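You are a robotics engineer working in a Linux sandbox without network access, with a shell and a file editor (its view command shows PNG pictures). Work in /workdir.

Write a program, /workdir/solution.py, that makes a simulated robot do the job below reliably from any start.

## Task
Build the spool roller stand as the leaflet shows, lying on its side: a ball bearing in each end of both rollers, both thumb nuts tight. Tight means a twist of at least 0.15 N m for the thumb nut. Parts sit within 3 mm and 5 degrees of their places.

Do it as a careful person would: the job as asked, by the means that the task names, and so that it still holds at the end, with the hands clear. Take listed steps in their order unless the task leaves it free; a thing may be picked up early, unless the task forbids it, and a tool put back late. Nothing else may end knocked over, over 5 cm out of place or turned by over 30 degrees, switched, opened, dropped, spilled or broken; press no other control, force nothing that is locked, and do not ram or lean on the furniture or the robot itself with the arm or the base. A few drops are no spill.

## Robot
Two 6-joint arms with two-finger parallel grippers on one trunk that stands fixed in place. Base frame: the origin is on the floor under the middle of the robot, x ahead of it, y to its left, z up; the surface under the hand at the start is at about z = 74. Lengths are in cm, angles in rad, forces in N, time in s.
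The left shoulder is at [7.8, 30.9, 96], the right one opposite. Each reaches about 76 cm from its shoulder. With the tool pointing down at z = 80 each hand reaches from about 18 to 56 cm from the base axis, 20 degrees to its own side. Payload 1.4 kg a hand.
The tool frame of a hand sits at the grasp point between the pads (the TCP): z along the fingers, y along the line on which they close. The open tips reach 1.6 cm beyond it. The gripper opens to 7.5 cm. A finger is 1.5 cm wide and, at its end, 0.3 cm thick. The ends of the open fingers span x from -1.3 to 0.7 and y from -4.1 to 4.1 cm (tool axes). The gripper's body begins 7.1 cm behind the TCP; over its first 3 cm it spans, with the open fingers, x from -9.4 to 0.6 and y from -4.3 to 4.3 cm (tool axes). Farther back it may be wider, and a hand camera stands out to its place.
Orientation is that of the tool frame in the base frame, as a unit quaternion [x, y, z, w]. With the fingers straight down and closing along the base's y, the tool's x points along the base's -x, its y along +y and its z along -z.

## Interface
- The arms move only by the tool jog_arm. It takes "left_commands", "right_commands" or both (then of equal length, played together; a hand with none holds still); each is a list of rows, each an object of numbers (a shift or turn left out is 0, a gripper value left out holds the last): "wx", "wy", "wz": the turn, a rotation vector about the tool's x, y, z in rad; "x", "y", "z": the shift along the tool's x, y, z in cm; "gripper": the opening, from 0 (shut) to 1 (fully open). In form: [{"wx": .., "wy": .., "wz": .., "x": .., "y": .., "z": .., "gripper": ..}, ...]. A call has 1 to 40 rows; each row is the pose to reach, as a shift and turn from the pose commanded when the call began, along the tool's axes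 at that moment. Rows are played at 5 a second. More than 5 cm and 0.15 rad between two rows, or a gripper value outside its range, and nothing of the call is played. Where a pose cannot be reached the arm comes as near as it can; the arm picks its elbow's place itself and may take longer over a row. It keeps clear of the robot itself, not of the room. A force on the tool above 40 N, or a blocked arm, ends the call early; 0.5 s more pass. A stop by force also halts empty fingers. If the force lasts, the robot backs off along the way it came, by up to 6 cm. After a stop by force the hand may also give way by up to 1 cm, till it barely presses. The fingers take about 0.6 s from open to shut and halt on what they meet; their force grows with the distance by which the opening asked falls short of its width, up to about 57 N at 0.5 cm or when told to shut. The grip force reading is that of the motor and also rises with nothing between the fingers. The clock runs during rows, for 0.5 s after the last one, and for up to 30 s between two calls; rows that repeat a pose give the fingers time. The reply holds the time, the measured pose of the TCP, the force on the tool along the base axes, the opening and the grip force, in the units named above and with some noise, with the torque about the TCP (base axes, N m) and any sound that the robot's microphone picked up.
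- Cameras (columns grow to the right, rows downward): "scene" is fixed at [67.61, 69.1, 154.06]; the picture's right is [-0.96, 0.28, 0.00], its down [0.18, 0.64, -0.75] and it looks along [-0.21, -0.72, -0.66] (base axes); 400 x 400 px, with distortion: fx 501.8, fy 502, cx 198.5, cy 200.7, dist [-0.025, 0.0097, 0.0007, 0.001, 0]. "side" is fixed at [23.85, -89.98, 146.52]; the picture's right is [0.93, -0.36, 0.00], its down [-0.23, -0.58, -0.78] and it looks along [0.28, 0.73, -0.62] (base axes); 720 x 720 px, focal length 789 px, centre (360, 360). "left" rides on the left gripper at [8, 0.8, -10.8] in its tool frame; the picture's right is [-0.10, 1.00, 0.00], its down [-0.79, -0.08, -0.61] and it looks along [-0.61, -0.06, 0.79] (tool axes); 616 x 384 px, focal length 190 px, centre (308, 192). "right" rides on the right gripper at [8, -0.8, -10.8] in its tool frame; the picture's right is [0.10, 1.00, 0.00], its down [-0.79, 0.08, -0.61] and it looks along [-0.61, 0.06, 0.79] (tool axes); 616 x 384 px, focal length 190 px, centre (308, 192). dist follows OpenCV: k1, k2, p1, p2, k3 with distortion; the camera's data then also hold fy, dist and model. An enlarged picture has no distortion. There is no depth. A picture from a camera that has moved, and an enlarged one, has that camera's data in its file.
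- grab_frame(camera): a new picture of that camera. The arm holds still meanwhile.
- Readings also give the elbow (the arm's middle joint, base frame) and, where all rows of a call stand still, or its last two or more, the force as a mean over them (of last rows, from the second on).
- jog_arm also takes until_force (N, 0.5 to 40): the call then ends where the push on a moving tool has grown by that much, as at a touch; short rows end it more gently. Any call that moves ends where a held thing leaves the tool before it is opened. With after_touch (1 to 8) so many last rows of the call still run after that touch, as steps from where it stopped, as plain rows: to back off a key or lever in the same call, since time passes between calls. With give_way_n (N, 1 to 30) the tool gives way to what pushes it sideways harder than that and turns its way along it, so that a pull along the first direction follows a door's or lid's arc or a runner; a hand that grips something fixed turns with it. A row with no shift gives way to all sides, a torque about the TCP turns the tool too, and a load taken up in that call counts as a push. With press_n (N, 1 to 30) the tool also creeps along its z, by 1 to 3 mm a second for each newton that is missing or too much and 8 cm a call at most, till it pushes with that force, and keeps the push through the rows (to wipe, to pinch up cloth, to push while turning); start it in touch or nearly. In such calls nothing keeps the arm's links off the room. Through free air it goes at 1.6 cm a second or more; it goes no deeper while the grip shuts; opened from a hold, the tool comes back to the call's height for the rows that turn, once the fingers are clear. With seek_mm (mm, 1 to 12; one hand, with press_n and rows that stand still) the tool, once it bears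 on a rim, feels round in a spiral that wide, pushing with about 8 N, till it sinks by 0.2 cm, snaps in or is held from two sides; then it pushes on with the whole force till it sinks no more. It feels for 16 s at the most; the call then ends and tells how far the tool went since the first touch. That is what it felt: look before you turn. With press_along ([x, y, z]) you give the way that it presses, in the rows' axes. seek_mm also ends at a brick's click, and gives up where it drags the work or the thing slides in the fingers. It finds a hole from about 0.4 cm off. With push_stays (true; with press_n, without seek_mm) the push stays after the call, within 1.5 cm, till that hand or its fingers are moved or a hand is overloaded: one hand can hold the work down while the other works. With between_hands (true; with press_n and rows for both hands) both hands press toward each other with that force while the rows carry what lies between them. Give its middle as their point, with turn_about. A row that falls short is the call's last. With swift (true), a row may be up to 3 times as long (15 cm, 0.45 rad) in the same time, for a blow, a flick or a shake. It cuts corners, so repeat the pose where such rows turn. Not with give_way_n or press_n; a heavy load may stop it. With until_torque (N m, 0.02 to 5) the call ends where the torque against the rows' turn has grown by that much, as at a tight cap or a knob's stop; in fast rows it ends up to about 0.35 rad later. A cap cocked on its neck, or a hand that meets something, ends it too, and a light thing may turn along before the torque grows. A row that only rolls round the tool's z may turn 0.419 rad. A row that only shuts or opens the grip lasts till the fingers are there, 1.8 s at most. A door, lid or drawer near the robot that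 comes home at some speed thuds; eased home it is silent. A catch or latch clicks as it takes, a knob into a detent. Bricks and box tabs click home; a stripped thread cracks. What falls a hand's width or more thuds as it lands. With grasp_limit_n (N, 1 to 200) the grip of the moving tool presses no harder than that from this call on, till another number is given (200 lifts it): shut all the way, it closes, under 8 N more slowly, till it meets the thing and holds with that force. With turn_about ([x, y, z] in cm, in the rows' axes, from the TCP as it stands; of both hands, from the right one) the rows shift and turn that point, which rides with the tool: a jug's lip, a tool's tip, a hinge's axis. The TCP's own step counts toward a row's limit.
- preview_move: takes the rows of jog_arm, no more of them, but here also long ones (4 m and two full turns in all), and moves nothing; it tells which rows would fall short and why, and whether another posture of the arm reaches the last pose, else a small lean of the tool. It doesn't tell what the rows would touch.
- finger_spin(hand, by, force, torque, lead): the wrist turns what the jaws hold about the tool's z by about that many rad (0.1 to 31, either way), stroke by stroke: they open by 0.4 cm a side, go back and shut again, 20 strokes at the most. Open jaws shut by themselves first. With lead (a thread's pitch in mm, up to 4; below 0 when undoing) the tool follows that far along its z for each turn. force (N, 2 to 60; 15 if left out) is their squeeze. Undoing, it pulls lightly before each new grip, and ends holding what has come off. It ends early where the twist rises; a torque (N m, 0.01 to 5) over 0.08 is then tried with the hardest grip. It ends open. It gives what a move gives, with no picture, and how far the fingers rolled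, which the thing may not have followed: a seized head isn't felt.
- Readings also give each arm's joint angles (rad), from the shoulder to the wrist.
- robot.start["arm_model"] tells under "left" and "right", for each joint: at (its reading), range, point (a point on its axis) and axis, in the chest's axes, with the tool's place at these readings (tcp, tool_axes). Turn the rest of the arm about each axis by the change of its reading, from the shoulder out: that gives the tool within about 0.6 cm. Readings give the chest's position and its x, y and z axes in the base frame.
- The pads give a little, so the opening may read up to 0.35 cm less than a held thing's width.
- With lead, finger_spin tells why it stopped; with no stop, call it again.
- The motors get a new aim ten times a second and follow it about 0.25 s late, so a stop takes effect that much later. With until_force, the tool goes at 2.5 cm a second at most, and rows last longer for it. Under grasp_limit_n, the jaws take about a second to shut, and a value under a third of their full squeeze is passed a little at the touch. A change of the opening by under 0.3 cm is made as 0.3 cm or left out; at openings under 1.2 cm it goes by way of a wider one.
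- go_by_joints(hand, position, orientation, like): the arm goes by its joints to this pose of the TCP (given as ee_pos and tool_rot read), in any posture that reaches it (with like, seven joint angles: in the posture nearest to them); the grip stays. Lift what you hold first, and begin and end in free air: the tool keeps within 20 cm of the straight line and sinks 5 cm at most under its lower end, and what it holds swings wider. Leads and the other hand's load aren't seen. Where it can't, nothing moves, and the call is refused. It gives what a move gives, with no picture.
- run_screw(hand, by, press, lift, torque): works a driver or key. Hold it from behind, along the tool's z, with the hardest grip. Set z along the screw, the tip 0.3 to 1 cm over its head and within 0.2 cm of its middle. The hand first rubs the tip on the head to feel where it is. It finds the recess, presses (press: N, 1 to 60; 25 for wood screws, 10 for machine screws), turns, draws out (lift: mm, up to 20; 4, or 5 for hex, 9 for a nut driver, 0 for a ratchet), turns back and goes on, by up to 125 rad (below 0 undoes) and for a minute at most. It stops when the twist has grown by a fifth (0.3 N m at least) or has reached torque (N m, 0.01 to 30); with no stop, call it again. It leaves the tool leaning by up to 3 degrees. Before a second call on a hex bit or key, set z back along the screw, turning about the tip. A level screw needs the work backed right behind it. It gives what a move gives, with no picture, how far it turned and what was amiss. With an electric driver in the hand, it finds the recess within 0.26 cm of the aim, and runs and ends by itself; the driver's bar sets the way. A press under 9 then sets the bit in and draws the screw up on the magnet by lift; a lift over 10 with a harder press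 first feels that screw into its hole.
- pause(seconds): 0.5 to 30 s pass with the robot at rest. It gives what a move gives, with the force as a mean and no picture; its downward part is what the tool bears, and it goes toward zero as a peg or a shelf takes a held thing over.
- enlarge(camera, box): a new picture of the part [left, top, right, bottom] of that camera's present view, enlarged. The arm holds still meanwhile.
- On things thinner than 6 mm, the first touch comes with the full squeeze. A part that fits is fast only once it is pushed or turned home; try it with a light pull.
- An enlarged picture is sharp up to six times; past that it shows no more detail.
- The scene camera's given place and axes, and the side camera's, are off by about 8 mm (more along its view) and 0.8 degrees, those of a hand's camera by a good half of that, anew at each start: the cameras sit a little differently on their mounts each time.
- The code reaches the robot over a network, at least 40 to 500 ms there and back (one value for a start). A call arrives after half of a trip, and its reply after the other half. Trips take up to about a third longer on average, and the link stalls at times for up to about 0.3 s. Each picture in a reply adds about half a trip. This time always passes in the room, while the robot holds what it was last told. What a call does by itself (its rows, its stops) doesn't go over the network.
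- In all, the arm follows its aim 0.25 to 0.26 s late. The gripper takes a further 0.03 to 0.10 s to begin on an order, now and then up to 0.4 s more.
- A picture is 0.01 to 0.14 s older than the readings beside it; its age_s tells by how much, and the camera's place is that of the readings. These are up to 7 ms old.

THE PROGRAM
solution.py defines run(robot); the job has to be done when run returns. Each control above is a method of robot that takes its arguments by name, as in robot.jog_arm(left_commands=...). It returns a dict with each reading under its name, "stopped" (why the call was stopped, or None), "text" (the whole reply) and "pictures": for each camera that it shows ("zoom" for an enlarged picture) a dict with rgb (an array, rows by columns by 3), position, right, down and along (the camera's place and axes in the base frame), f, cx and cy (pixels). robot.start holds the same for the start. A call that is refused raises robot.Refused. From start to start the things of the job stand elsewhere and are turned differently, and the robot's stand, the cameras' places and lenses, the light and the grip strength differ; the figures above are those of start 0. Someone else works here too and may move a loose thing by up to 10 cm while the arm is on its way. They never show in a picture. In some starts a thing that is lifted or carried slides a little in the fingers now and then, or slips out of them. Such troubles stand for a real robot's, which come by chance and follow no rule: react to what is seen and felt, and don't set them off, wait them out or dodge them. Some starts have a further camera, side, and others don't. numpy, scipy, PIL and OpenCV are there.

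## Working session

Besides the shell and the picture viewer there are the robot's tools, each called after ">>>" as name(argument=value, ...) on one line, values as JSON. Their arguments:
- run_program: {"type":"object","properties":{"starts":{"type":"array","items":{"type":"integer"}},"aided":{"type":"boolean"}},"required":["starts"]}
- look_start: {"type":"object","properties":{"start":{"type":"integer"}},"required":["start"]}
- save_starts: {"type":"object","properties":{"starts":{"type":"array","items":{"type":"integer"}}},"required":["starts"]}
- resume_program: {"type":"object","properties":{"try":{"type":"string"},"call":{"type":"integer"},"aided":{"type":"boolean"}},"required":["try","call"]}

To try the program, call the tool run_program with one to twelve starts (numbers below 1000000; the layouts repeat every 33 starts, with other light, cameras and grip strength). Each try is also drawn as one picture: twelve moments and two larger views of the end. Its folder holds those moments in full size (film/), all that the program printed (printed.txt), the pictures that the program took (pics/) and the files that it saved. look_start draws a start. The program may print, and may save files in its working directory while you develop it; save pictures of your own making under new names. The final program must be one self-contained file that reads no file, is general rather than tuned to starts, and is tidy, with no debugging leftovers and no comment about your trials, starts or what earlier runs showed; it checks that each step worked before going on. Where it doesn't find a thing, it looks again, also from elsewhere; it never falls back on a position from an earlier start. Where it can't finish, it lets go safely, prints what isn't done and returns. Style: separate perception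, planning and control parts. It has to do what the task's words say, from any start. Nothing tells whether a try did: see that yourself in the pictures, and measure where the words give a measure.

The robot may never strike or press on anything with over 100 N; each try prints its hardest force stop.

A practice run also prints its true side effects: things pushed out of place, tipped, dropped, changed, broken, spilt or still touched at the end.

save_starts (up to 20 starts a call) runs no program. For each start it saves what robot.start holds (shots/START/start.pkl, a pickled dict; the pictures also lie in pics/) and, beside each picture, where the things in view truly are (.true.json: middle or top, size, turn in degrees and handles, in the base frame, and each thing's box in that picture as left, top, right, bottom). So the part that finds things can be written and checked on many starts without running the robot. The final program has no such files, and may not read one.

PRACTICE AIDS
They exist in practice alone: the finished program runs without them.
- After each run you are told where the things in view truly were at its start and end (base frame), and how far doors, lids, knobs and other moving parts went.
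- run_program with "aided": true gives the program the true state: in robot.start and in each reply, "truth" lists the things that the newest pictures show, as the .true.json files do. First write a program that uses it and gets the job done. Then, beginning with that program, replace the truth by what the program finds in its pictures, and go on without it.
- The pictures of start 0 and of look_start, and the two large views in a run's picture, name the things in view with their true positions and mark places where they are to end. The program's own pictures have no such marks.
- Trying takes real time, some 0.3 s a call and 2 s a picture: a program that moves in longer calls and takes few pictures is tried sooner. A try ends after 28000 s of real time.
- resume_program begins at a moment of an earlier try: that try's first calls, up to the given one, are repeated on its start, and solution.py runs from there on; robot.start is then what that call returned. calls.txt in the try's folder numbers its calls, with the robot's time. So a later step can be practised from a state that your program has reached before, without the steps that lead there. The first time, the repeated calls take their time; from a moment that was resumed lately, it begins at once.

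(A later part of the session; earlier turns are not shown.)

```bash
cd /workdir && cat src/e_eye.py src/k_nuts.py
```

```text
# ======================================================================================
# Perception: colours, the bare bench, and the hand cameras
# ======================================================================================

def colour_masks(picture):
    red, green, blue = np.moveaxis(cv2.GaussianBlur(picture.rgb, (0, 0), 0.6), -1, 0) + 1e-3
    green, blue = green / red, blue / red
    seal = ((green < 0.76) & (blue > 0.42 + 0.4 * (green - 0.7)) & (blue > 0.1 + 0.6 * green) & (red > 0.35)).astype(np.uint8)
    return {"wood": (green > 0.62) & (green < 0.8) & (blue > 0.26) & (blue < 0.5) & (red > 0.3),
            "orange": (green < 0.59) & (blue < 0.23) & (red > 0.5),
            "red": cv2.dilate(seal, np.ones((3, 3), np.uint8)) > 0,
            "blue": (blue > 1.4) & (blue * red > 0.2),
            "pale": (blue > 0.52) & (blue < 1.1) & (red > 0.55),
            "dark": (red < 0.45) & (blue > 0.42) & (blue < 1.3)}


def along_axis(bottom, top, aside=0.0):
    return np.linspace(bottom, top, 6)[:, None] * UP + [0, aside, 0]


@dataclass
class Look:
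    """How a part shows in a wide picture; the points of all but long parts are laid out for an eye at +x."""
    colour: str
    core: np.ndarray              # points that have the colour
    beside: np.ndarray            # points that mostly have not
    ground: np.ndarray            # points on the bench around it
    bare: float                   # the share of them that has to be wood
    spread: float
    long: bool = False            # whether the points are laid out in the part's own axes


LOOKS = {
    PLATE: Look("orange", rectangle(6.6, 1.7, 0.8, 0.1, 1.0)[0], rectangle(8.5, 3.7, 0.4, 0.1, 1.0)[0],
                rectangle(9.5, 5.0, 0, 0.1, 2.0)[0], 0.45, 7.5, True),
    BRACE: Look("blue", along_axis(1.5, 8.5), circle(4.5, 5.0, count=12)[0], circle(6.5, 0, count=16)[0], 0.3, 3.5),
    ROLLER: Look("pale", np.vstack([along_axis(0.5, 6, -0.9), along_axis(0.5, 6, 0.9), circle(1.6, 7.4, count=6)[0]]),
                 np.vstack([along_axis(0.5, 7.4, -2.7), along_axis(0.5, 7.4, 2.7), [(2.9, 0, 0), (-3.2, 0, 7.4)] * 2]),
                 circle(3.0, 0, count=16)[0], 0.4, 2.0),
    NUT: Look("dark", circle(0.9, 0.9, count=8)[0], circle(2.4, 0.6, count=12)[0], circle(2.8, 0, count=16)[0], 0.55, 1.5),
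    BEARING: Look("red", circle(0.78, 0.7, count=10)[0], circle(1.7, 0.7, count=10)[0], circle(5.0, 0, count=16)[0], 0.3, 1.5),
    LYING_BRACE: Look("blue", rectangle(3.4, 1.5, 0.8, 0.1, 0.8)[0], rectangle(5.4, 3.1, 0.4, 0.1, 1.0)[0],
                      rectangle(6.0, 4.0, 0, 0.1, 2.0)[0], 0.3, 4.0, True),
    LYING_ROLLER: Look("pale", rectangle(3.0, 0.8, 1.9, 0.1, 0.8)[0], rectangle(5.2, 3.0, 1.9, 0.1, 1.0)[0],
                       rectangle(6.0, 4.0, 0, 0.1, 2.0)[0], 0.3, 3.0, True),
}
BENCH_X, BENCH_Y = np.arange(12, 88, 0.25), np.arange(-80, 80, 0.25)


def kind_of(shape):
    return PLATE if isinstance(shape, Plate) else shape


def bench_grid(stride=1):
    x, y = np.meshgrid(BENCH_X[::stride], BENCH_Y[::stride], indexing="ij")
    return np.stack([x, y, np.full_like(x, BENCH)], -1)


def mask_at(picture, mask, points):
    column, row = np.moveaxis(np.clip(np.round(picture.project(points)).astype(int), 0, picture.size - 1), -1, 0)
    return mask[row, column]


def coloured_share(picture, mask, points):
    """For each row of points: the share of the visible ones that have the colour, and the share that is visible."""
    seen = picture.sees(points.reshape(-1, 3)).reshape(points.shape[:-1])
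    return (mask_at(picture, mask, points) & seen).sum(-1) / np.maximum(seen.sum(-1), 1), seen.mean(-1)


def sightings(picture, masks, shape, rest):
    """Rough poses at which the colours of the picture suggest this part, the likeliest first."""
    look = LOOKS[shape]
    mask = masks[look.colour]
    cells = bench_grid(1 if look.spread < 2 else 2).reshape(-1, 3) + rest * UP
    away = picture.pose[:3, 3] - cells
    cells = cells[(np.linalg.norm(away, axis=1) < 52) & (unit(away)[:, 2] > 0.5)]
    probes = cells[:, None] + (circle(0.9, look.core[0, 2], count=4)[0] if look.long else look.core[::3])
    cells = cells[mask_at(picture, mask, probes).mean(1) > 0.6]
    cells = cells[picture.sees(cells + look.core.mean(0))]
    away = picture.pose[:3, 3] - cells
    found = []
    for yaws in np.arange(0, np.pi, 10 * DEG)[:, None] if look.long else [np.arctan2(away[:, 1], away[:, 0])]:
        if not len(cells):
            break
        turns = Rotation.from_rotvec(np.broadcast_to(yaws, len(cells))[:, None] * UP).as_matrix()
        inside, visible = coloured_share(picture, mask, cells[:, None] + look.core @ np.swapaxes(turns, 1, 2))
        likely = (inside > 0.75) & (visible > 0.55)
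        places, turns = cells[likely], turns[likely]
        outside, _ = coloured_share(picture, mask, places[:, None] + look.beside @ np.swapaxes(turns, 1, 2))
        wood, _ = coloured_share(picture, masks["wood"], places[:, None] + look.ground @ np.swapaxes(turns, 1, 2) - rest * UP)
        scores = inside[likely] - outside + 0.2 * visible[likely]
        keep = (scores > 0.75) & (outside < 0.35) & (wood > look.bare)
        found += zip(scores[keep], poses(places[keep], turns[keep]))
    kept = []
    for _, where in sorted(found, key=lambda entry: -entry[0]):
        if all(norm(where[:3, 3] - other[:3, 3]) > 1.5 * look.spread for other in kept):
            kept.append(where)
    return kept


def stand_sightings(picture, stand):
    """Rough poses of the stand: its side plate shows whole, but the other parts hide some of its axle plate."""
    masks = colour_masks(picture)
    if stand.has(SIDE_PLATE):
        return [shifted(where, -UP * SidePlate.seat) for where in sightings(picture, masks, PLATE, SidePlate.seat)]
    near = cv2.dilate(masks["orange"].astype(np.uint8), np.ones((35, 35), np.uint8)) > 0
    masks["orange"] |= near & (masks["pale"] | masks["blue"])
    return sightings(picture, masks, PLATE, 0.0)


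def shows_boss(picture, fit):
    """Whether a nut that has been fitted as upright is in truth flipped; its outline is much the same."""
    return find_shape(FLIPPED_NUT, [picture], fit.pose, doubt_of([0.25] * 3, [0.002] * 3)).merit > fit.merit


def patches(picture, shape, blockers):
    """The middles of those patches over the bench that have a part's colour, and that no known solid explains."""
    look = LOOKS[kind_of(shape)]
    cells = bench_grid() + 1.1 * UP
    coloured = mask_at(picture, colour_masks(picture)[look.colour], cells)
    coloured[coloured] = picture.sees(cells[coloured], blockers)
    count, labels = cv2.connectedComponents(cv2.dilate(coloured.astype(np.uint8), np.ones((5, 5), np.uint8)))
    found = [cells[coloured & (labels == label)] for label in range(1, count)]
    return [patch.mean(0) for patch in found if 0.25 < np.linalg.norm(patch.std(0)) / shape.extent * 2 < 2]


def leaning_fits(way, picture, point, blockers):
    """Fits of a part that lies this way or leans from it, from all sides, with its middle about behind this point."""
    middle = picture.on_level(picture.project(point), BENCH + 0.4 + way.height / 2)
    doubt = doubt_of(1.0, 1.0, 1.0, 0.2, 0.2, 0.2 if way.symmetry else 1e-4)
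    for tip, quarter in itertools.product((0, 28, 52), range(0, 360, 90)):
        guesses = [pose(middle, rot_z(turn * DEG) @ rot([tip * DEG, 0, 0])) @ pose(-UP * way.height / 2)
                   for turn in range(quarter, quarter + 90, 10)]
        start, _ = search_shape(way, picture, guesses, 0.5 + way.extent / 3, blockers)
        yield fit_shape(way, [picture], start, doubt, np.clip(way.extent / 7, 0.25, 0.8), blockers)


def likeliest_way(shape, shots, point):
    """The way and the pose in which a part fits these pictures of a point, each with its blockers; None if it does not."""
    best, result = 0.0, None
    for way in [shape] + [way for way in FALLEN if way.part is shape]:
        for fit in (fit for picture, blockers in shots for fit in leaning_fits(way, picture, point, blockers)):
            if fit.good(way.evidence) and apply(fit.pose, way.skin())[:, 2].min() < BENCH + 2:
                views = [find_shape(way, [picture], fit.pose, doubt_of([0.25] * 3, [0.002] * 3), blockers)
                         for picture, blockers in shots]
                merit = sum(view.merit for view in views) * (1 - 0.1 * lean(fit.pose))
                if merit > best and sum(view.good(way.evidence) for view in views) > 1:
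                    best, result = merit, (way, fit.pose)
    return result


class BenchMap:
    """Where nothing but the parts is on the bench, on a grid of half centimetres."""
    SPACING = 0.5

    def __init__(self):
        self.cells = bench_grid(2)
        self.bare = np.zeros(self.cells.shape[:2], bool)
        self.inland = np.zeros(self.cells.shape[:2])          # how far each cell lies behind the near edge
        self.room = np.zeros(self.cells.shape[:2])            # how far from the nearest covered cell; below 0 if covered

    def draw(self, pictures, things):
        cells = self.cells.reshape(-1, 3)
        for picture in pictures:
            steep = unit(picture.pose[:3, 3] - cells)[:, 2] > 0.4
            wood = cv2.erode(colour_masks(picture)["wood"].astype(np.uint8), np.ones((2, 2), np.uint8)) > 0
            self.bare |= (steep & mask_at(picture, wood, cells) & picture.sees(cells)).reshape(self.bare.shape)
        for thing in things:
            if thing.place[2] < BENCH + 0.3:
                self.bare |= self.beneath(thing, 1.0)
        x, y = self.cells[..., 0], self.cells[..., 1]
        stretches = self.distances(self.bare) > 1.2
        columns = stretches.any(0) & (np.abs(y[0]) < 50)
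        slope, offset = siegelslopes(x[stretches.argmax(0), 0][columns] - 1.2, y[0, columns])
        self.inland = x - offset - slope * y
        self.bare &= self.inland > 0
        self.room = self.distances(self.bare) - self.distances(~self.bare)

    def index(self, points):
        steps = np.round((np.asarray(points)[..., :2] - self.cells[0, 0, :2]) / self.SPACING).astype(int)
        return tuple(np.moveaxis(np.clip(steps, 0, np.array(self.bare.shape) - 1), -1, 0))

    def holds(self, point):
        """Whether this point is over the bench."""
        return self.room[self.index(point)] > -4 and self.inland[self.index(point)] > 0

    def distances(self, mask):
        """For each cell, how far it is to the nearest one outside the mask."""
        return cv2.distanceTransform(mask.astype(np.uint8), cv2.DIST_L2, 5) * self.SPACING

    def beneath(self, thing, margin):
        """The cells that a part covers."""
        local = apply(inv(upright(thing.pose)), self.cells)[..., :2]
        return np.all(np.abs(local) < np.abs(thing.shape.skin()).max(0)[:2] + margin, axis=-1)

    def clutter(self):
        """Points on top of whatever covers the bench: low if it is narrow, and rising if it is wide."""
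        covered = ((self.inland > 2) & (np.cumsum(self.bare, axis=0) > 0) & (self.room < -0.6))[::2, ::2]
        heights = np.where(self.room > -3.5, 2.3, np.minimum(1 - 1.8 * self.room, 28))[::2, ::2]
        return self.cells[::2, ::2][covered] + heights[covered][:, None] * UP


def tool_reading(reply, hand):
    return pose(reply[hand + "_ee_pos"], Rotation.from_quat(reply[hand + "_tool_rot"]).as_matrix())


class Eye:
    """The camera of one hand; what it sees goes into the belief."""

    def __init__(self, robot, hand, belief):
        self.robot, self.hand, self.belief = robot, hand, belief
        first = robot.start["pictures"][hand]
        self.gains = colour_gains(first["rgb"])
        self.frame = Picture(first, self.gains)
        self.mount = inv(tool_reading(robot.start, hand)) @ self.frame.pose

    def aim(self, picture, tool=None):
        """Gives a picture the camera's pose and the gripper that hides a part of it."""
        tool = self.belief.tool(self.hand) if tool is None else tool
        picture.pose = tool @ self.mount
        picture.blockers = [s.grown(0.2).moved(tool) for s in gripper_solids(self.belief.openings[self.hand])]
        return picture

    def snap(self, points=None, margin=1.0):
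        """A new picture, enlarged as far as it still holds these points with a margin."""
        if points is None:
            return self.aim(Picture(self.robot.grab_frame(camera=self.hand)["pictures"][self.hand], self.gains))
        frame = self.aim(self.frame)
        pixels = np.clip(frame.project(points), 0, frame.size)
        border = margin * frame.f / norm(points.mean(0) - frame.pose[:3, 3])
        low, high = pixels.min(0) - border, pixels.max(0) + border
        half = frame.size / 2 * np.clip(((high - low) / frame.size).max(), 1 / 6, 0.98)
        middle = np.clip((low + high) / 2, half, frame.size - half)
        box = [float(edge) for edge in np.r_[middle - half, middle + half]]
        return self.aim(Picture(self.robot.enlarge(camera=self.hand, box=box)["pictures"]["zoom"], self.gains))

    def calibrate(self):
        """Finds how the camera truly sits on the hand; the bench has to be behind the fingers."""
        opening = self.belief.openings[self.hand]
        tips = np.array([(0, side * (opening / 2 + 1), z) for side in (-1, 1) for z in (1.6, -3.5)])
        mount = locate_camera(self.snap(apply(self.belief.tool(self.hand), tips), 1.5), self.mount, opening)
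        if mount is not None:
            self.mount = mount
        return mount is not None

    def blockers(self, without=None, with_load=True, tool=None):
        """The solids that may hide a thing: the other things, the other hand, and what the hands hold."""
        other = OTHER[self.hand]
        tools = {self.hand: self.belief.tool(self.hand) if tool is None else tool, other: self.belief.tool(other)}
        solids = [s for t in self.belief.things if t is not without for s in t.shape.solids_at(t.pose, 0.15)]
        solids += [s.grown(0.4).moved(tools[other]) for s in gripper_solids(self.belief.openings[other])]
        for hand, load in self.belief.loads.items():
            if load and (with_load or hand == other):
                solids += load.shape.solids_at(tools[hand] @ load.pose, 0.25)
        return solids

    def share_in_view(self, thing, tool=None):
        """How much of the thing's outline neither the picture's border nor anything else cuts off."""
        frame = self.aim(self.frame, tool)
        edges = thing.shape.edges(apply(inv(thing.pose), frame.pose[:3, 3]))
        seen = frame.sees(apply(thing.pose, edges.points), self.blockers(thing, tool=tool))
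        return float(seen @ edges.weights / max(edges.weights.sum(), 1e-9))

    def close_up(self, thing):
        _, doubt = self.belief.expectation(self.hand, thing)
        return self.snap(apply(thing.pose, thing.shape.skin()), 0.6 + min(2.5 * np.sqrt(np.diag(doubt)[:3].max()), 4))

    def examine(self, thing, pictures):
        """Fits the thing in these pictures, leaving the belief as it is."""
        pictures = [self.aim(picture) for picture in pictures]
        _, doubt = self.belief.expectation(self.hand, thing)
        return find_shape(thing.shape, pictures, thing.pose, doubt, self.blockers(thing))

    def locate(self, thing, pictures=None):
        """Looks at the thing and corrects the belief; tells whether it was there."""
        fit = self.examine(thing, pictures or [self.close_up(thing)])
        return fit.good(thing.shape.evidence) and self.belief.correct(self.hand, thing, fit)

    def part_on_stand(self, shape, seat, picture):
        """Where a part truly is on the stand, as a step from its seat; None if it is not about there."""
        stand = self.belief.stand
        blockers = self.blockers(stand) + stand.shape.without(shape, seat).solids_at(stand.pose, -0.05)
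        doubt = doubt_of(shape.play, shape.play, 0.15, 0.02, 0.02, 0.02 if shape.symmetry else 1e-4)
        fit = fit_shape(shape, [self.aim(picture)], stand.pose @ seat, doubt, 0.4, blockers)
        return difference(stand.pose @ seat, fit.pose) if fit.good(shape.evidence - 0.05, 15) else None

    def locate_load(self, doubt, picture=None):
        """Measures how the part sits in the fingers; doubt is given in the tool's axes."""
        load, tool = self.belief.loads[self.hand], self.belief.tool(self.hand)
        picture = self.aim(picture or self.snap(apply(tool @ load.pose, load.shape.skin()), 1.2))
        to_part = carried(load.pose[:3, 3] - FINGERTIPS, load.pose[:3, :3])
        doubt = to_part @ doubt @ to_part.T
        if not load.shape.symmetry:
            doubt[5], doubt[:, 5], doubt[5, 5] = 0, 0, 1e-8
        fit = find_shape(load.shape, [picture], tool @ load.pose, doubt, self.blockers(with_load=False))
        if not fit.good(load.shape.evidence):
            return False
        load.pose = inv(tool) @ fit.pose
        return True


# ======================================================================================
# The job: the thumb nuts
# ======================================================================================

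class Spinner:
    """Starts a thumb nut, runs it down and tightens it, stroke by stroke, while the other hand steadies the stand."""
    OPENING = 2 * Nut.radius + 2.4
    NEARLY_HOME = 0.085           # a nut has to be this near its seat to count as tight
    SHORT_STROKE = 35 * DEG
    PRESS = 0.6                   # aiming so far below the nut makes its thread take
    TIGHT = 0.15                  # the twist, in N m, that the hands have to feel beyond that of a free nut

    def __init__(self, cell, fitter):
        self.cell, self.belief, self.planner, self.fitter = cell, cell.belief, cell.planner, fitter
        self.heights = dict.fromkeys(ENDS, Nut.start)      # of each nut on the stand, by its turns

    def axle(self, end, height):
        return apply(self.belief.stand.pose, (end * Plate.pitch, 0, height))

    def nut_pose(self, end):
        return pose((end * Plate.pitch, 0, self.heights[end]))

    def set_height(self, end, height):
        self.heights[end] = np.clip(height, Nut.seat, Nut.start)
        self.belief.stand.shape = self.belief.stand.shape.plus(NUT, self.nut_pose(end))

    def count_turn(self, end, angle):
        self.set_height(end, self.heights[end] - Nut.lead * angle / (2 * np.pi))

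    def turn_to_go(self, end):
        return 2 * np.pi * (self.heights[end] - Nut.seat) / Nut.lead

    def fasten(self, end):
        cell, stand = self.cell, self.belief.stand
        _, hold, sweep = self.planner.teamwork(stand.pose, end)
        if sweep is None:
            self.fitter.settled = None
            raise Trouble("the hands cannot work on the stand together")
        hand, helper = sweep.hand, OTHER[sweep.hand]
        seat = seated(NUT, end, Nut.seat, Nut.start - Nut.seat)
        self.fitter.seat = replace(seat, pose=shifted(seat.pose, UP * seat.release))
        self.fitter.put_aside(helper)
        if not self.belief.loads[hand] and not stand.shape.has(NUT, self.nut_pose(end)):
            self.fetch(hand, seat, stand.pose @ hold.tool)
        cell.park(hand)
        self.steady(helper, hold)
        if self.belief.loads[hand]:
            self.start(hand, end, seat)
        self.run_home(end, sweep)
        cell.withdraw(hand)
        cell.park(hand)
        cell.withdraw(helper)

    def fetch(self, hand, seat, partner):
        """Takes up a nut, at a tilt that leaves a long first stroke beside the other hand."""
        goal = seat.goal(self.belief.stand)
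        holds = [replace(hold, cost=self.planner.sweep(hand, goal[:3, 3], [tilt_of(hold.tool)], partner)[0])
                 for hold in HOLDS[NUT] if tilt_of(hold.tool) > -DEG]
        self.fitter.fetch(NUT, lambda nut: self.planner.transfer(nut, goal, seat.rises, holds, [hand]))

    def steady(self, hand, hold):
        """Takes the side plate by one end, and presses the stand lightly on the bench."""
        self.cell.reach_for(hand, self.belief.stand, hold, 3.5)
        if not self.cell.shut(hand, hold.width):
            raise Trouble("the fingers missed the stand")
        self.cell.rise(hand, -0.3)
        self.belief.arm_pushed(hand)
        self.belief.loosen(self.belief.stand, 0.2, 0.02)

    def start(self, hand, end, seat):
        """Puts the nut in the fingers on its axle, and gives it its first stroke."""
        cell, load, stand = self.cell, self.belief.loads[hand], self.belief.stand
        _, sweep = self.planner.sweep(hand, self.axle(end, Nut.start), [tilt_of(inv(load.pose))], cell.tool(OTHER[hand]))
        if sweep is None:
            raise Trouble("the thumb nut cannot be turned as it is held")
        turn = sweep.first - course_of(stand.pose @ inv(load.pose))
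        seat = replace(seat, pose=seat.pose @ pose(rotation=rot_z(turn)))
        self.fitter.approach(hand, seat)
        self.fitter.line_up(hand, seat)
        start = shifted(cell.tool(hand), UP * (seat.release - self.fitter.offset(hand, seat)[2]))
        cell.slide(hand, start, 0.2)
        self.heights[end] = Nut.start
        self.stroke(hand, end, start, apply(start, load.pose[:3, 3]), sweep.span)
        with contextlib.suppress(Missing, Slipped):
            self.fitter.measure(hand, seat, 0.1)
            if self.fitter.miss(hand, seat) > 0.3:
                raise Trouble("the thumb nut has slid off its axle")
        self.belief.loads[hand] = None
        self.count_turn(end, sweep.span)

    def run_home(self, end, sweep):
        """Turns the nut till it has withstood two strokes in a row, or more if they were weak; the last ones are short."""
        free, firm = [], []
        for _ in range(int(self.turn_to_go(end) / sweep.span) + 20):
            angle = min(max(self.turn_to_go(end) - 10 * DEG, self.SHORT_STROKE), sweep.span)
            start, centre = self.wind_back(end, replace(sweep, first=sweep.last + angle))
            twist = self.stroke(sweep.hand, end, start, centre, angle)
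            self.count_turn(end, angle)
            if self.heights[end] > Nut.seat + self.NEARLY_HOME:
                if twist is None:
                    raise Trouble("the fingers have slipped off the thumb nut")
                free.append(twist)
            elif twist is None:
                firm += firm[-1:]
            else:
                excess = twist - np.median(free[-5:] or [0.05])
                firm = firm + [excess] if excess > self.TIGHT else []
            if len(firm) >= 2 and sum(firm) > 5 * self.TIGHT:
                return
        raise Trouble("the thumb nut does not get tight")

    def wind_back(self, end, sweep):
        """Opens the fingers and takes them round to where a stroke begins; gives the tool's pose and its pivot."""
        cell, hand, arm = self.cell, sweep.hand, self.cell.arms[sweep.hand]
        target = nut_tool(self.axle(end, self.heights[end]), sweep.first, sweep.tilt)
        if not arm.squeezing:
            cell.travel(hand, shifted(target, 2 * UP), self.OPENING)
        elif not arm.arrive(self.planner.way_back(hand, target, self.axle(end, 0)), [KEEP, self.OPENING], 0.6):
            raise Trouble(f"the {hand} arm was held up")
        self.look(hand, end)
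        for _ in range(2):
            target = nut_tool(self.axle(end, self.heights[end]), sweep.first, sweep.tilt)
            if norm(apply(target, FINGERTIPS) - apply(cell.tool(hand), FINGERTIPS)) > 0.22:
                cell.nudge(hand, target, gain=0.6)
        start, centre = cell.tool(hand), self.axle(end, self.heights[end] + 0.9)
        return start, centre + start[:3, 1] * ((start[:3, 3] - centre) @ start[:3, 1])

    def stroke(self, hand, end, start, centre, angle):
        """Closes the fingers on the nut, presses and turns it; gives the twist between the hands, unless they slip off."""
        arm, short = self.cell.arms[hand], self.heights[end] < Nut.seat + self.NEARLY_HOME / 2
        advance = Nut.lead * angle / (2 * np.pi)
        low = shifted(start, -UP * (0.1 if short else self.PRESS))
        path = np.vstack([self.planner.eased(hand, np.array([start] * 4 + [blend(start, low, 0.5), low])),
                          self.planner.arc(hand, low, centre, angle, 0.08 if short else 0.135, advance)])
        whole = arm.follow(path, arm.lag, [0] if arm.squeezing else [2 * Nut.radius + 0.2, 0])
        self.belief.arm_pushed(hand)
        if whole and self.cell.grips(hand, 2 * Nut.radius):
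            return (arm.twist - float(arm.reply[OTHER[hand] + "_moment"][2])) / 2
        return None

    def look(self, hand, end):
        """Finds the stand, and checks that the nut has kept up with its count; one well on its thread cannot have gone."""
        eye, stand, seat = self.cell.eyes[hand], self.belief.stand, self.nut_pose(end)
        self.belief.loosen(stand, 0.1, 0.015)
        picture = eye.close_up(stand)
        if not self.cell.finds(hand, stand, [picture]):
            return
        step = eye.part_on_stand(NUT, seat, picture)
        if step is not None and abs(step[2]) < 0.5:
            self.set_height(end, self.heights[end] + max(step[2] - 0.25, 0))
        elif self.heights[end] > Nut.start - 0.15:
            stand.shape = stand.shape.without(NUT, seat)
            self.belief.lose(NUT, stand.pose @ seat)
            raise Missing("the thumb nut does not show on its axle")
```

```bash
cd /workdir && cp -r src src_bak13 && cat dev/h.py && cat dev/drop2.py && grep -n "def upright" -A8 src/a_base.py && grep -n "def lean" -A4 src/a_base.py && grep -n "def heading" -A4 src/a_base.py
```

```text
"""dev harness: overlays, logging, checkpoints, repl"""
import sys,os,time,pickle,traceback,glob,io,contextlib
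import numpy as np, cv2
import sol as S
np.set_printoptions(precision=2,suppress=True,linewidth=200)
class Rob:
    def __init__(s,r): s.r=r; s.start=r.start; s.n=0; s.t=0; s.truth={}; s.last=None; s.note(r.start)
    def note(s,rep):
        s.t=rep.get('t',s.t); s.last=rep
        if rep.get('truth'):
            s.tr=rep['truth']
            for t in s.tr:
                old=s.truth.setdefault(t['name'],[]); c=np.array(t['centre'])
                if t['foot_top_z'][0]<75.7 and not any(S.norm(c-o)<1.2 for o in old):
                    old.append(c)
                    if s.n: print(f"   NEW [{s.n}] {t['name']} {t['centre']} y{t['yaw']:.0f} t{t['tilt']}")
    def __getattr__(s,k):
        f=getattr(s.r,k)
        if k=='Refused' or not callable(f): return f
        def g(**kw):
            s.n+=1; rep=f(**kw); s.note(rep)
            odd=[l for l in rep['text'].split('\n') if l.strip() and not l.startswith(('stops so far','stopped in','left_','right_','chest','t:','left joints allow','right joints allow','truth'))]
            if k not in('enlarge','grab_frame') and (odd or G.get('text')): print(f'   [{s.n}] {k}:',' | '.join(odd) if not G.get('text') else rep['text'].replace('\n',' | '))
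            if rep.get('stopped'): print(f'   [{s.n}] {k} STOPPED:',rep['stopped'])
            return rep
        return g
G=dict(rob=None,k=0,save=True)
def base(pic):
    return np.clip(pic.rgb*165,0,255).astype(np.uint8)[...,::-1].copy()
def draw(im,pic,shape,where,blockers=(),col=None):
    m=S.measure_edges(shape,where,pic,0.05,blockers)
    if m is None: return im
    px=S.outline_in(pic,shape,where,blockers).pixels
    for o,f,p in zip(m[0],m[1],px):
        c=col or ((0,255,0) if f and abs(o)<max(1,.4*m[-1][0]) else (255,0,255))
        cv2.circle(im,tuple(int(v) for v in np.round(p)),1,c,-1)
    return im
def pack(P): return dict(rgb=np.clip(P.rgb*150+.5,0,255).astype(np.uint8),pose=P.pose,f=P.f,centre=P.centre,blockers=P.blockers)
def unpack(d):
    p=d['pose']; P=S.Picture(dict(rgb=d['rgb'],position=p[:3,3],right=p[:3,0],down=p[:3,1],along=p[:3,2],f=d['f'],cx=d['centre'][0]+.5,cy=d['centre'][1]+.5),np.ones(3)/150)
    P.blockers=d['blockers']; return P
def loadfit(path):
    shape,pics,guess,doubt,blockers,F=Un(open(path,'rb')).load()
    return shape,[unpack(d) for d in pics],guess,doubt,blockers,F
_find=S.find_shape
def find(shape,pics,guess,doubt,blockers=(),*a,**k):
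    F=_find(shape,pics,guess,doubt,blockers,*a,**k)
    rob=G['rob']; G['k']+=1
    d=S.difference(guess,F.pose)
    if G.get('verbose',True): print(f"   fit {G['k']:3d} [{rob.n}] {shape.name[:10]:10s} {F.matched.sum():3d}/{len(F.matched):3d} at {F.pose[:3,3]} d {d[:3]} {d[3:]/S.DEG} sd {np.sqrt(np.diag(doubt))[:3]}")
    if G.get('dump') and (G['dump']=='all' or not F.good(shape.evidence)):
        os.makedirs('f',exist_ok=True)
        with open(f"f/{G['k']:03d}.pkl",'wb') as f: Pk(f).dump((shape,[pack(P) for P in pics],guess,doubt,blockers,F))
    if G['save'] is True or (G['save']=='bad' and not F.good(0.7)):
        os.makedirs('f',exist_ok=True)
        for j,P in enumerate(pics):
            if P.f<200 and not G.get('wide'): continue
            cv2.imwrite(f"f/{G['k']:03d}{'_%d'%j if j else ''}_{shape.name.split()[0]}.jpg",draw(base(P),P,shape,F.pose,blockers))
    return F
S.find_shape=find
def wrap_robot(robot):
    G['rob']=Rob(robot); return G['rob']
class Pk(pickle.Pickler):
    def persistent_id(s,o):
        if isinstance(o,Rob): return 'rob'
        for k in ('PLATE','SIDE_PLATE','AXLE_PLATE','BEARING','ROLLER','BRACE','NUT','LYING_ROLLER','LYING_BRACE','EDGEWISE_BRACE','EDGEWISE_BEARING','EDGEWISE_NUT','FLIPPED_NUT'):
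            if o is getattr(S,k): return k
class Un(pickle.Unpickler):
    def find_class(s,m,n):
        if n=='Refused': return G['rob'].Refused if G['rob'] else ZeroDivisionError
        return super().find_class(m,n)
    def persistent_load(s,k): return G['rob'] if k=='rob' else getattr(S,k)
def save(obj,name):
    with open(f'ck_{name}.pkl','wb') as f: Pk(f).dump((obj,G['rob'].n,G['k']))
    print(f"== checkpoint {name} call {G['rob'].n} t={G['rob'].t} cpu={time.process_time():.0f}")
def load(path):
    obj,n,k=Un(open(path,'rb')).load()
    if G['rob'] is not None: G['rob'].n=n
    G['k']=k
    return obj
def report(b,truth=None,votes={}):
    for t in b.things:
        e=''
        if truth:
            c=[u for u in truth if t.shape.name in u['name']]
            if c:
                u=min(c,key=lambda u:np.hypot(*(np.array(u['centre'][:2])-t.place[:2]))); e=f"err {t.place[:2]-u['centre'][:2]} {S.wrap(S.heading(t.pose)/S.DEG-u['yaw'],180) if t.shape.symmetry else 0:.1f}"
        print(t.shape.name.ljust(12),t.place,'%.0f'%(S.heading(t.pose)/S.DEG),votes.get(t),e)
    for h in S.HANDS: print(h,(b.errors[h][:3]*1000).round(0).tolist(),b.errors[h][3:,:3].round(2).tolist(),(b.errors[h][3:,3:]*1000).round(0).tolist())
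def repl(env,limit=900):
    t0=time.time()
    while time.time()-t0<limit:
        fs=sorted(glob.glob('/workdir/cmd/*.py'))
        if not fs: os.system('sleep 0.3'); continue
        code=open(fs[0]).read(); os.remove(fs[0]); out=io.StringIO()
        if code.strip()=='quit': return
        with contextlib.redirect_stdout(out):
            try: exec(code,env)
            except BaseException: print(traceback.format_exc())
        open(fs[0][:-3]+'.tmp','w').write(out.getvalue()); os.rename(fs[0][:-3]+'.tmp',fs[0][:-3]+'.out'); t0=time.time()
def tr(names,tag=''):
    out=[]
    for t in G['rob'].tr:
        if any(n in t['name'] for n in names): out.append(f"{t['name'].split()[-1] if 'plate' not in t['name'] else t['name']} {t['centre']} y{t['yaw']:.0f} t{t['tilt']} z{t['foot_top_z']}")
    print('   TRUTH',tag,' | '.join(out))
def shot(name,cam='side',pts=None,r=9):
    """enlarged outside view"""
    rob=G['rob']; pics=rob.start['pictures'] if cam in rob.start.get('pictures',{}) else None
    os.makedirs('f',exist_ok=True); G['k']+=1
    d=G.setdefault('cam_'+cam,None) or rob.grab_frame(camera=cam)['pictures'][cam]; G['cam_'+cam]=d
    P=S.Picture(d,np.ones(3)); c=P.project(np.array(pts,float)); h=max(r*P.f/S.norm(P.pose[:3,3]-pts),P.size[0]/12)
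    c=np.clip(c,h,P.size-h)
    im=rob.enlarge(camera=cam,box=[float(v) for v in np.r_[c-h,c+h]])['pictures']['zoom']['rgb']
    cv2.imwrite(f"f/{G['k']:03d}_{name}.jpg",im[...,::-1])
@contextlib.contextmanager
def logged():
    with open('log.txt','w',buffering=1) as f, contextlib.redirect_stdout(f):
        try: yield
        except Exception: print(traceback.format_exc())
    print(open('log.txt').read()[-100:])
MM=np.array([10,10,10,57.3,57.3,57.3])
def patch(cls,name,after=None,before=None):
    f=getattr(cls,name)
    def g(self,*a,**k):
        if before: before(self,*a,**k)
        r=f(self,*a,**k)
        if after: after(self,r,*a,**k)
        return r
    setattr(cls,name,g)
def rd(cell,h): r=cell.arms[h].reply; return f"F{r[h+'_force']} w{r[h+'_width']}"
def wn(way): return next((k for k,v in vars(S).items() if v is way and k.isupper()),'') if way else ''
def instrument():
    lw=S.likeliest_way
    def likeliest(shape,shots,point):
        os.makedirs('f',exist_ok=True); v=G.get('verbose',True); keep=dict(G); G.update(verbose=False,save=False,dump=None); t0=time.process_time()
        r=lw(shape,shots,point); G.update(keep,verbose=v); G.setdefault('dump',None); G['k']+=1
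        with open(f"f/odd{G['k']:03d}.pkl",'wb') as f: Pk(f).dump((shape,[(pack(P),b) for P,b in shots],point,getattr(G['rob'],'tr',[])))
        print('  ODD',G['k'],shape.name,point,r and (wn(r[0]),S.apply(r[1],S.UP*r[0].height/2),round(S.lean(r[1])/S.DEG)),f'{time.process_time()-t0:.0f}s'); near_truth(shape.name.split()[-1]); return r
    S.likeliest_way=likeliest
    patch(S.Fitter,'tamp',before=lambda s,seat,press:print('  TAMP',s.gap,press))
    F,C,N=S.Fitter,S.Cell,S.Spinner; n=lambda:f"[{G['rob'].n}]"
    patch(F,'pick',before=lambda s,h,t,hold,way=None:print(f"  pick {wn(t.shape)}->{wn(way)} {n()} {t.shape.name} {h} at {t.place} tilt {S.tilt_of(t.pose@hold.tool)/S.DEG:.0f} course {S.course_of(t.pose@hold.tool)/S.DEG:.0f} cost {hold.cost:.1f}"))
    patch(C,'reach_for',after=lambda s,r,h,t,hold,rise:print('   pick miss',S.difference(t.pose@hold.tool,s.tool(h))*MM,rd(s,h)))
    patch(F,'pick',after=lambda s,r,h,t,hold,way=None:print('   in hand',S.difference(S.inv(hold.tool),s.belief.loads[h].pose)*MM,rd(s.cell,h)))
    patch(F,'measure',after=lambda s,r,h,seat,*a:print('   offset',n(),s.offset(h,seat)*MM))
    patch(S.Plunge,'to',after=lambda s,r,b,step:print(f'   lowered {b:.2f} at {s.cell.tool(s.hand)[2,3]-s.zero[2,3]:.2f}',(s.cell.tool(s.hand)[:2,3]-s.zero[:2,3])*10,rd(s.cell,s.hand)))
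    patch(F,'aimed_anew',after=lambda s,r,h,seat:print('   REAIM',(r.pose-seat.pose)[:3,3]*10))
    def arr(s,r,path,*a,**k):
        lag=s.lead+path[-1]-s.joints
        if not r or np.abs(s.lag-s.USUAL_LAG).max()>.022: print('   LAG',n(),s.hand,r,k,(lag*1000).round(),(s.lag*1000).round())
    patch(S.Arm,'arrive',after=arr)
    patch(F,'set_down',before=lambda s,h,goal,*a:print('  set down',[(g[:2,3],round(S.heading(g)/S.DEG)) for g in goal[:1]]))
    patch(S.Eye,'part_on_stand',after=lambda s,r,shape,*a:print('   on stand',shape.name,None if r is None else r*MM))
    def stroke(s,r,h,end,start,centre,angle,*a):
        t=[t for t in getattr(G['rob'],'tr',[]) if 'nut' in t['name'] and t['centre'][2]>80]; t=min(t,key=lambda t:S.norm(t['centre']-s.axle(end,9)),default=None)
        print(f"   stroke {n()} {h} {angle/S.DEG:.0f} tilt {S.tilt_of(start)/S.DEG:.0f} twist {r if r is None else round(r,2)} ({s.cell.arms[h].twist:.2f}) w{s.cell.arms[h].width:.2f} counted {s.heights[end]:.2f}",t and (t['foot_top_z'],t['yaw']),s.belief.stand.place[:2],'%.0f'%(S.heading(s.belief.stand.pose)/S.DEG))
    patch(N,'stroke',after=stroke)
    def rec(s,regrasp):
        print('  RECOVER',n(),regrasp)
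        try: cv2.imwrite(f"f/{G['k']:03d}_trouble.jpg",G['rob'].grab_frame(camera='scene')['pictures']['scene']['rgb'][...,::-1])
        except Exception as e: print(e)
    patch(S.Job,'recover',before=rec)
    def tinit(s,*a): Exception.__init__(s,*a); print('  TROUBLE',n(),type(s).__name__,*a,'<',' '.join(f.name for f in traceback.extract_stack()[-2:-9:-1] if f.name!='g'))
    S.Trouble.__init__=tinit
    patch(S.Scout,'search',before=lambda s,shape:(print('  search',n(),shape.name,s.belief.last_seen[shape]),near_truth(shape.name.split()[-1])))
    patch(S.Scout,'settle',after=lambda s,r,t:s.surveyed and print('  found',t.shape.name,t.place))
    patch(C,'forget',before=lambda s,t:print('  forget',n(),t.shape.name,t.place))
    patch(S.Scout,'find_stand',after=lambda s,r:print('  stand at',n(),s.belief.stand.place,'%.0f'%(S.heading(s.belief.stand.pose)/S.DEG)))
def near_truth(name):
    rob=G['rob']
    print('   truth:',[(t['centre'],t['tilt']) for t in getattr(rob,'tr',[]) if name in t['name']])
def drive(robot,ck=None,last=99):
    with logged():
        os.makedirs('f',exist_ok=True); rob=wrap_robot(robot); instrument()
        job,first=load(ck) if ck else (S.Job(rob),0)
        for k,(name,step) in enumerate(job.steps()):
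            if not first<=k<=last: continue
            save((job,k),f'{k:02d}'); print('STEP',k,name)
            job.attempt(step)
            if k==0: report(job.belief,robot.start.get('truth'),job.scout.votes)
        job.clear_hands()
        save((job,last+1),'end'); print('DONE')
"""the real job with a forced drop in every step (nuts are only started)"""
import h as H, sol as S, numpy as np, traceback, os
NAME={S.BEARING:'bearing',S.NUT:'nut',S.ROLLER:'roller',S.BRACE:'brace',S.SIDE_PLATE:'side plate',S.AXLE_PLATE:'axle plate'}
_send=S.Arm.send
def truth(rob,name):
    out=[]
    for cam in ('scene','side'):
        if cam in rob.start.get('pictures',{'scene':1}):
            rob.grab_frame(camera=cam); out+=[t for t in rob.tr if name in t['name'] and 'holder' not in t['name'] and not any(S.norm(np.subtract(t['centre'],u['centre']))<.5 for u in out)]
    return out
def send(self,commands,openings=S.KEEP):
    f=H.G.get('drop'); load=self.belief.loads[self.hand]
    if f is None or not load or len(commands)<(9 if f[0]=='hover' and H.G.get('carried') else 14): return _send(self,commands,openings)
    if f[0]=='hover' and not H.G.get('carried'): H.G['carried']=1; return _send(self,commands,openings)
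    H.G['drop']=None; H.G['carried']=0; n=len(commands)
    k=int(3+9*f[1]) if f[0]=='early' else int(min(12,n-5)+f[1]*max(n-17,0)) if f[0]=='late' else n-4
    k=min(k,n-4); o=np.full(k+4,np.nan); o[k:]=load.width+0.35
    _send(self,commands[:k+4],o); print(f'  DROP {load.shape.name} {f[0]} at row {k}/{n}',self.belief.tool(self.hand)[:3,3]); H.G['dropped']=load.shape.name
    return _send(self,[self.command]*5,0)
S.Arm.send=send
def run(robot,ck=None,last=11,share=1.0,armed=True):
  with H.logged():
    os.makedirs('f',exist_ok=True); rob=H.wrap_robot(robot); H.instrument()
    job,first=H.load(ck) if ck else (S.Job(rob),0); b,c,F=job.belief,job.cell,job.fitter
    S.Job.TRIES=7; S.Spinner.run_home=lambda s,end,sweep:None
    wb=S.Job.with_both_hands
    def both(s,*m):
        wb(s,*m); name=H.G.pop('dropped',None)
        if name:
            known=[w[:3,3] for p,w in b.pieces() if p.name==name]
            T=[t for t in truth(rob,name.replace('thumb ','')) if all(S.norm(o[:2]-t['centre'][:2])>2.0 or abs(o[2]-t['foot_top_z'][0])>1 for o in known)]
            print('  LANDED',name,[(t['centre'],t['tilt'],round(t['yaw']),t['foot_top_z']) for t in T],'stand',b.stand and b.stand.place[:2])
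            if T:
                try: H.shot(f'landed','scene',T[0]['centre'],8)
                except Exception as e: print(e)
            H.save((job,H.G['step']),f"{H.G['step']:02d}b")
    S.Job.with_both_hands=both
    shapes=[None,S.AXLE_PLATE]+[s.shape for s in S.SEATS]+[S.NUT]*2
    for k,(name,step) in enumerate(job.steps()):
        if not first<=k<=last: continue
        rng=np.random.default_rng(int(abs(b.chains['left'].home).sum()*1e5)+k+H.G.get('seed',0))
        H.G['step']=k; H.save((job,k),f'{k:02d}'); print('STEP',k,name); n0=rob.n; shape=shapes[k]
        if k in (7,8) and not b.stand.shape.has(S.ROLLER,S.SEATS[k-4].pose): continue
        if k>9 and not b.stand.shape.has(S.SIDE_PLATE): break
        H.G['carried']=0; H.G['drop']=(rng.choice(['early','late','hover'],p=[.55,.33,.12]),rng.uniform()) if k and rng.uniform()<share and (armed or k>first) else None
        try:
            if ck and k==first and ck.endswith('b.pkl'):
                try: job.recover(False)
                except job.mishaps: pass
            job.attempt(step); print('  RESULT ok',k,name,rob.n-n0,'calls')
        except Exception as e:
            if not isinstance(e,job.mishaps): print(traceback.format_exc())
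            print('  RESULT FAILED',k,name,e); H.G['drop']=None
            if k<2: break
            job.clear_hands()
            for s in S.NEEDED:
                for t in b.all(s):
                    if s is shape and (t.shape is not s or S.lean(t.pose)>.1 or S.NEEDED[s]==1): b.remove(t)
                S.NEEDED[s]-=max(b.lacking(s),0)
    job.clear_hands(); print('DONE')
112:def upright(p):
113-    """The same pose with its z axis turned to the vertical."""
114-    return pose(p[:3, 3], turn_between(p[:3, 2], UP) @ p[:3, :3])
108:def lean(p):
109-    return angle_between(p[:3, 2], UP)
110-
111-
112-def upright(p):
104:def heading(p):
105-    return float(np.arctan2(p[1, 0], p[0, 0]))
106-
107-
108-def lean(p):
```

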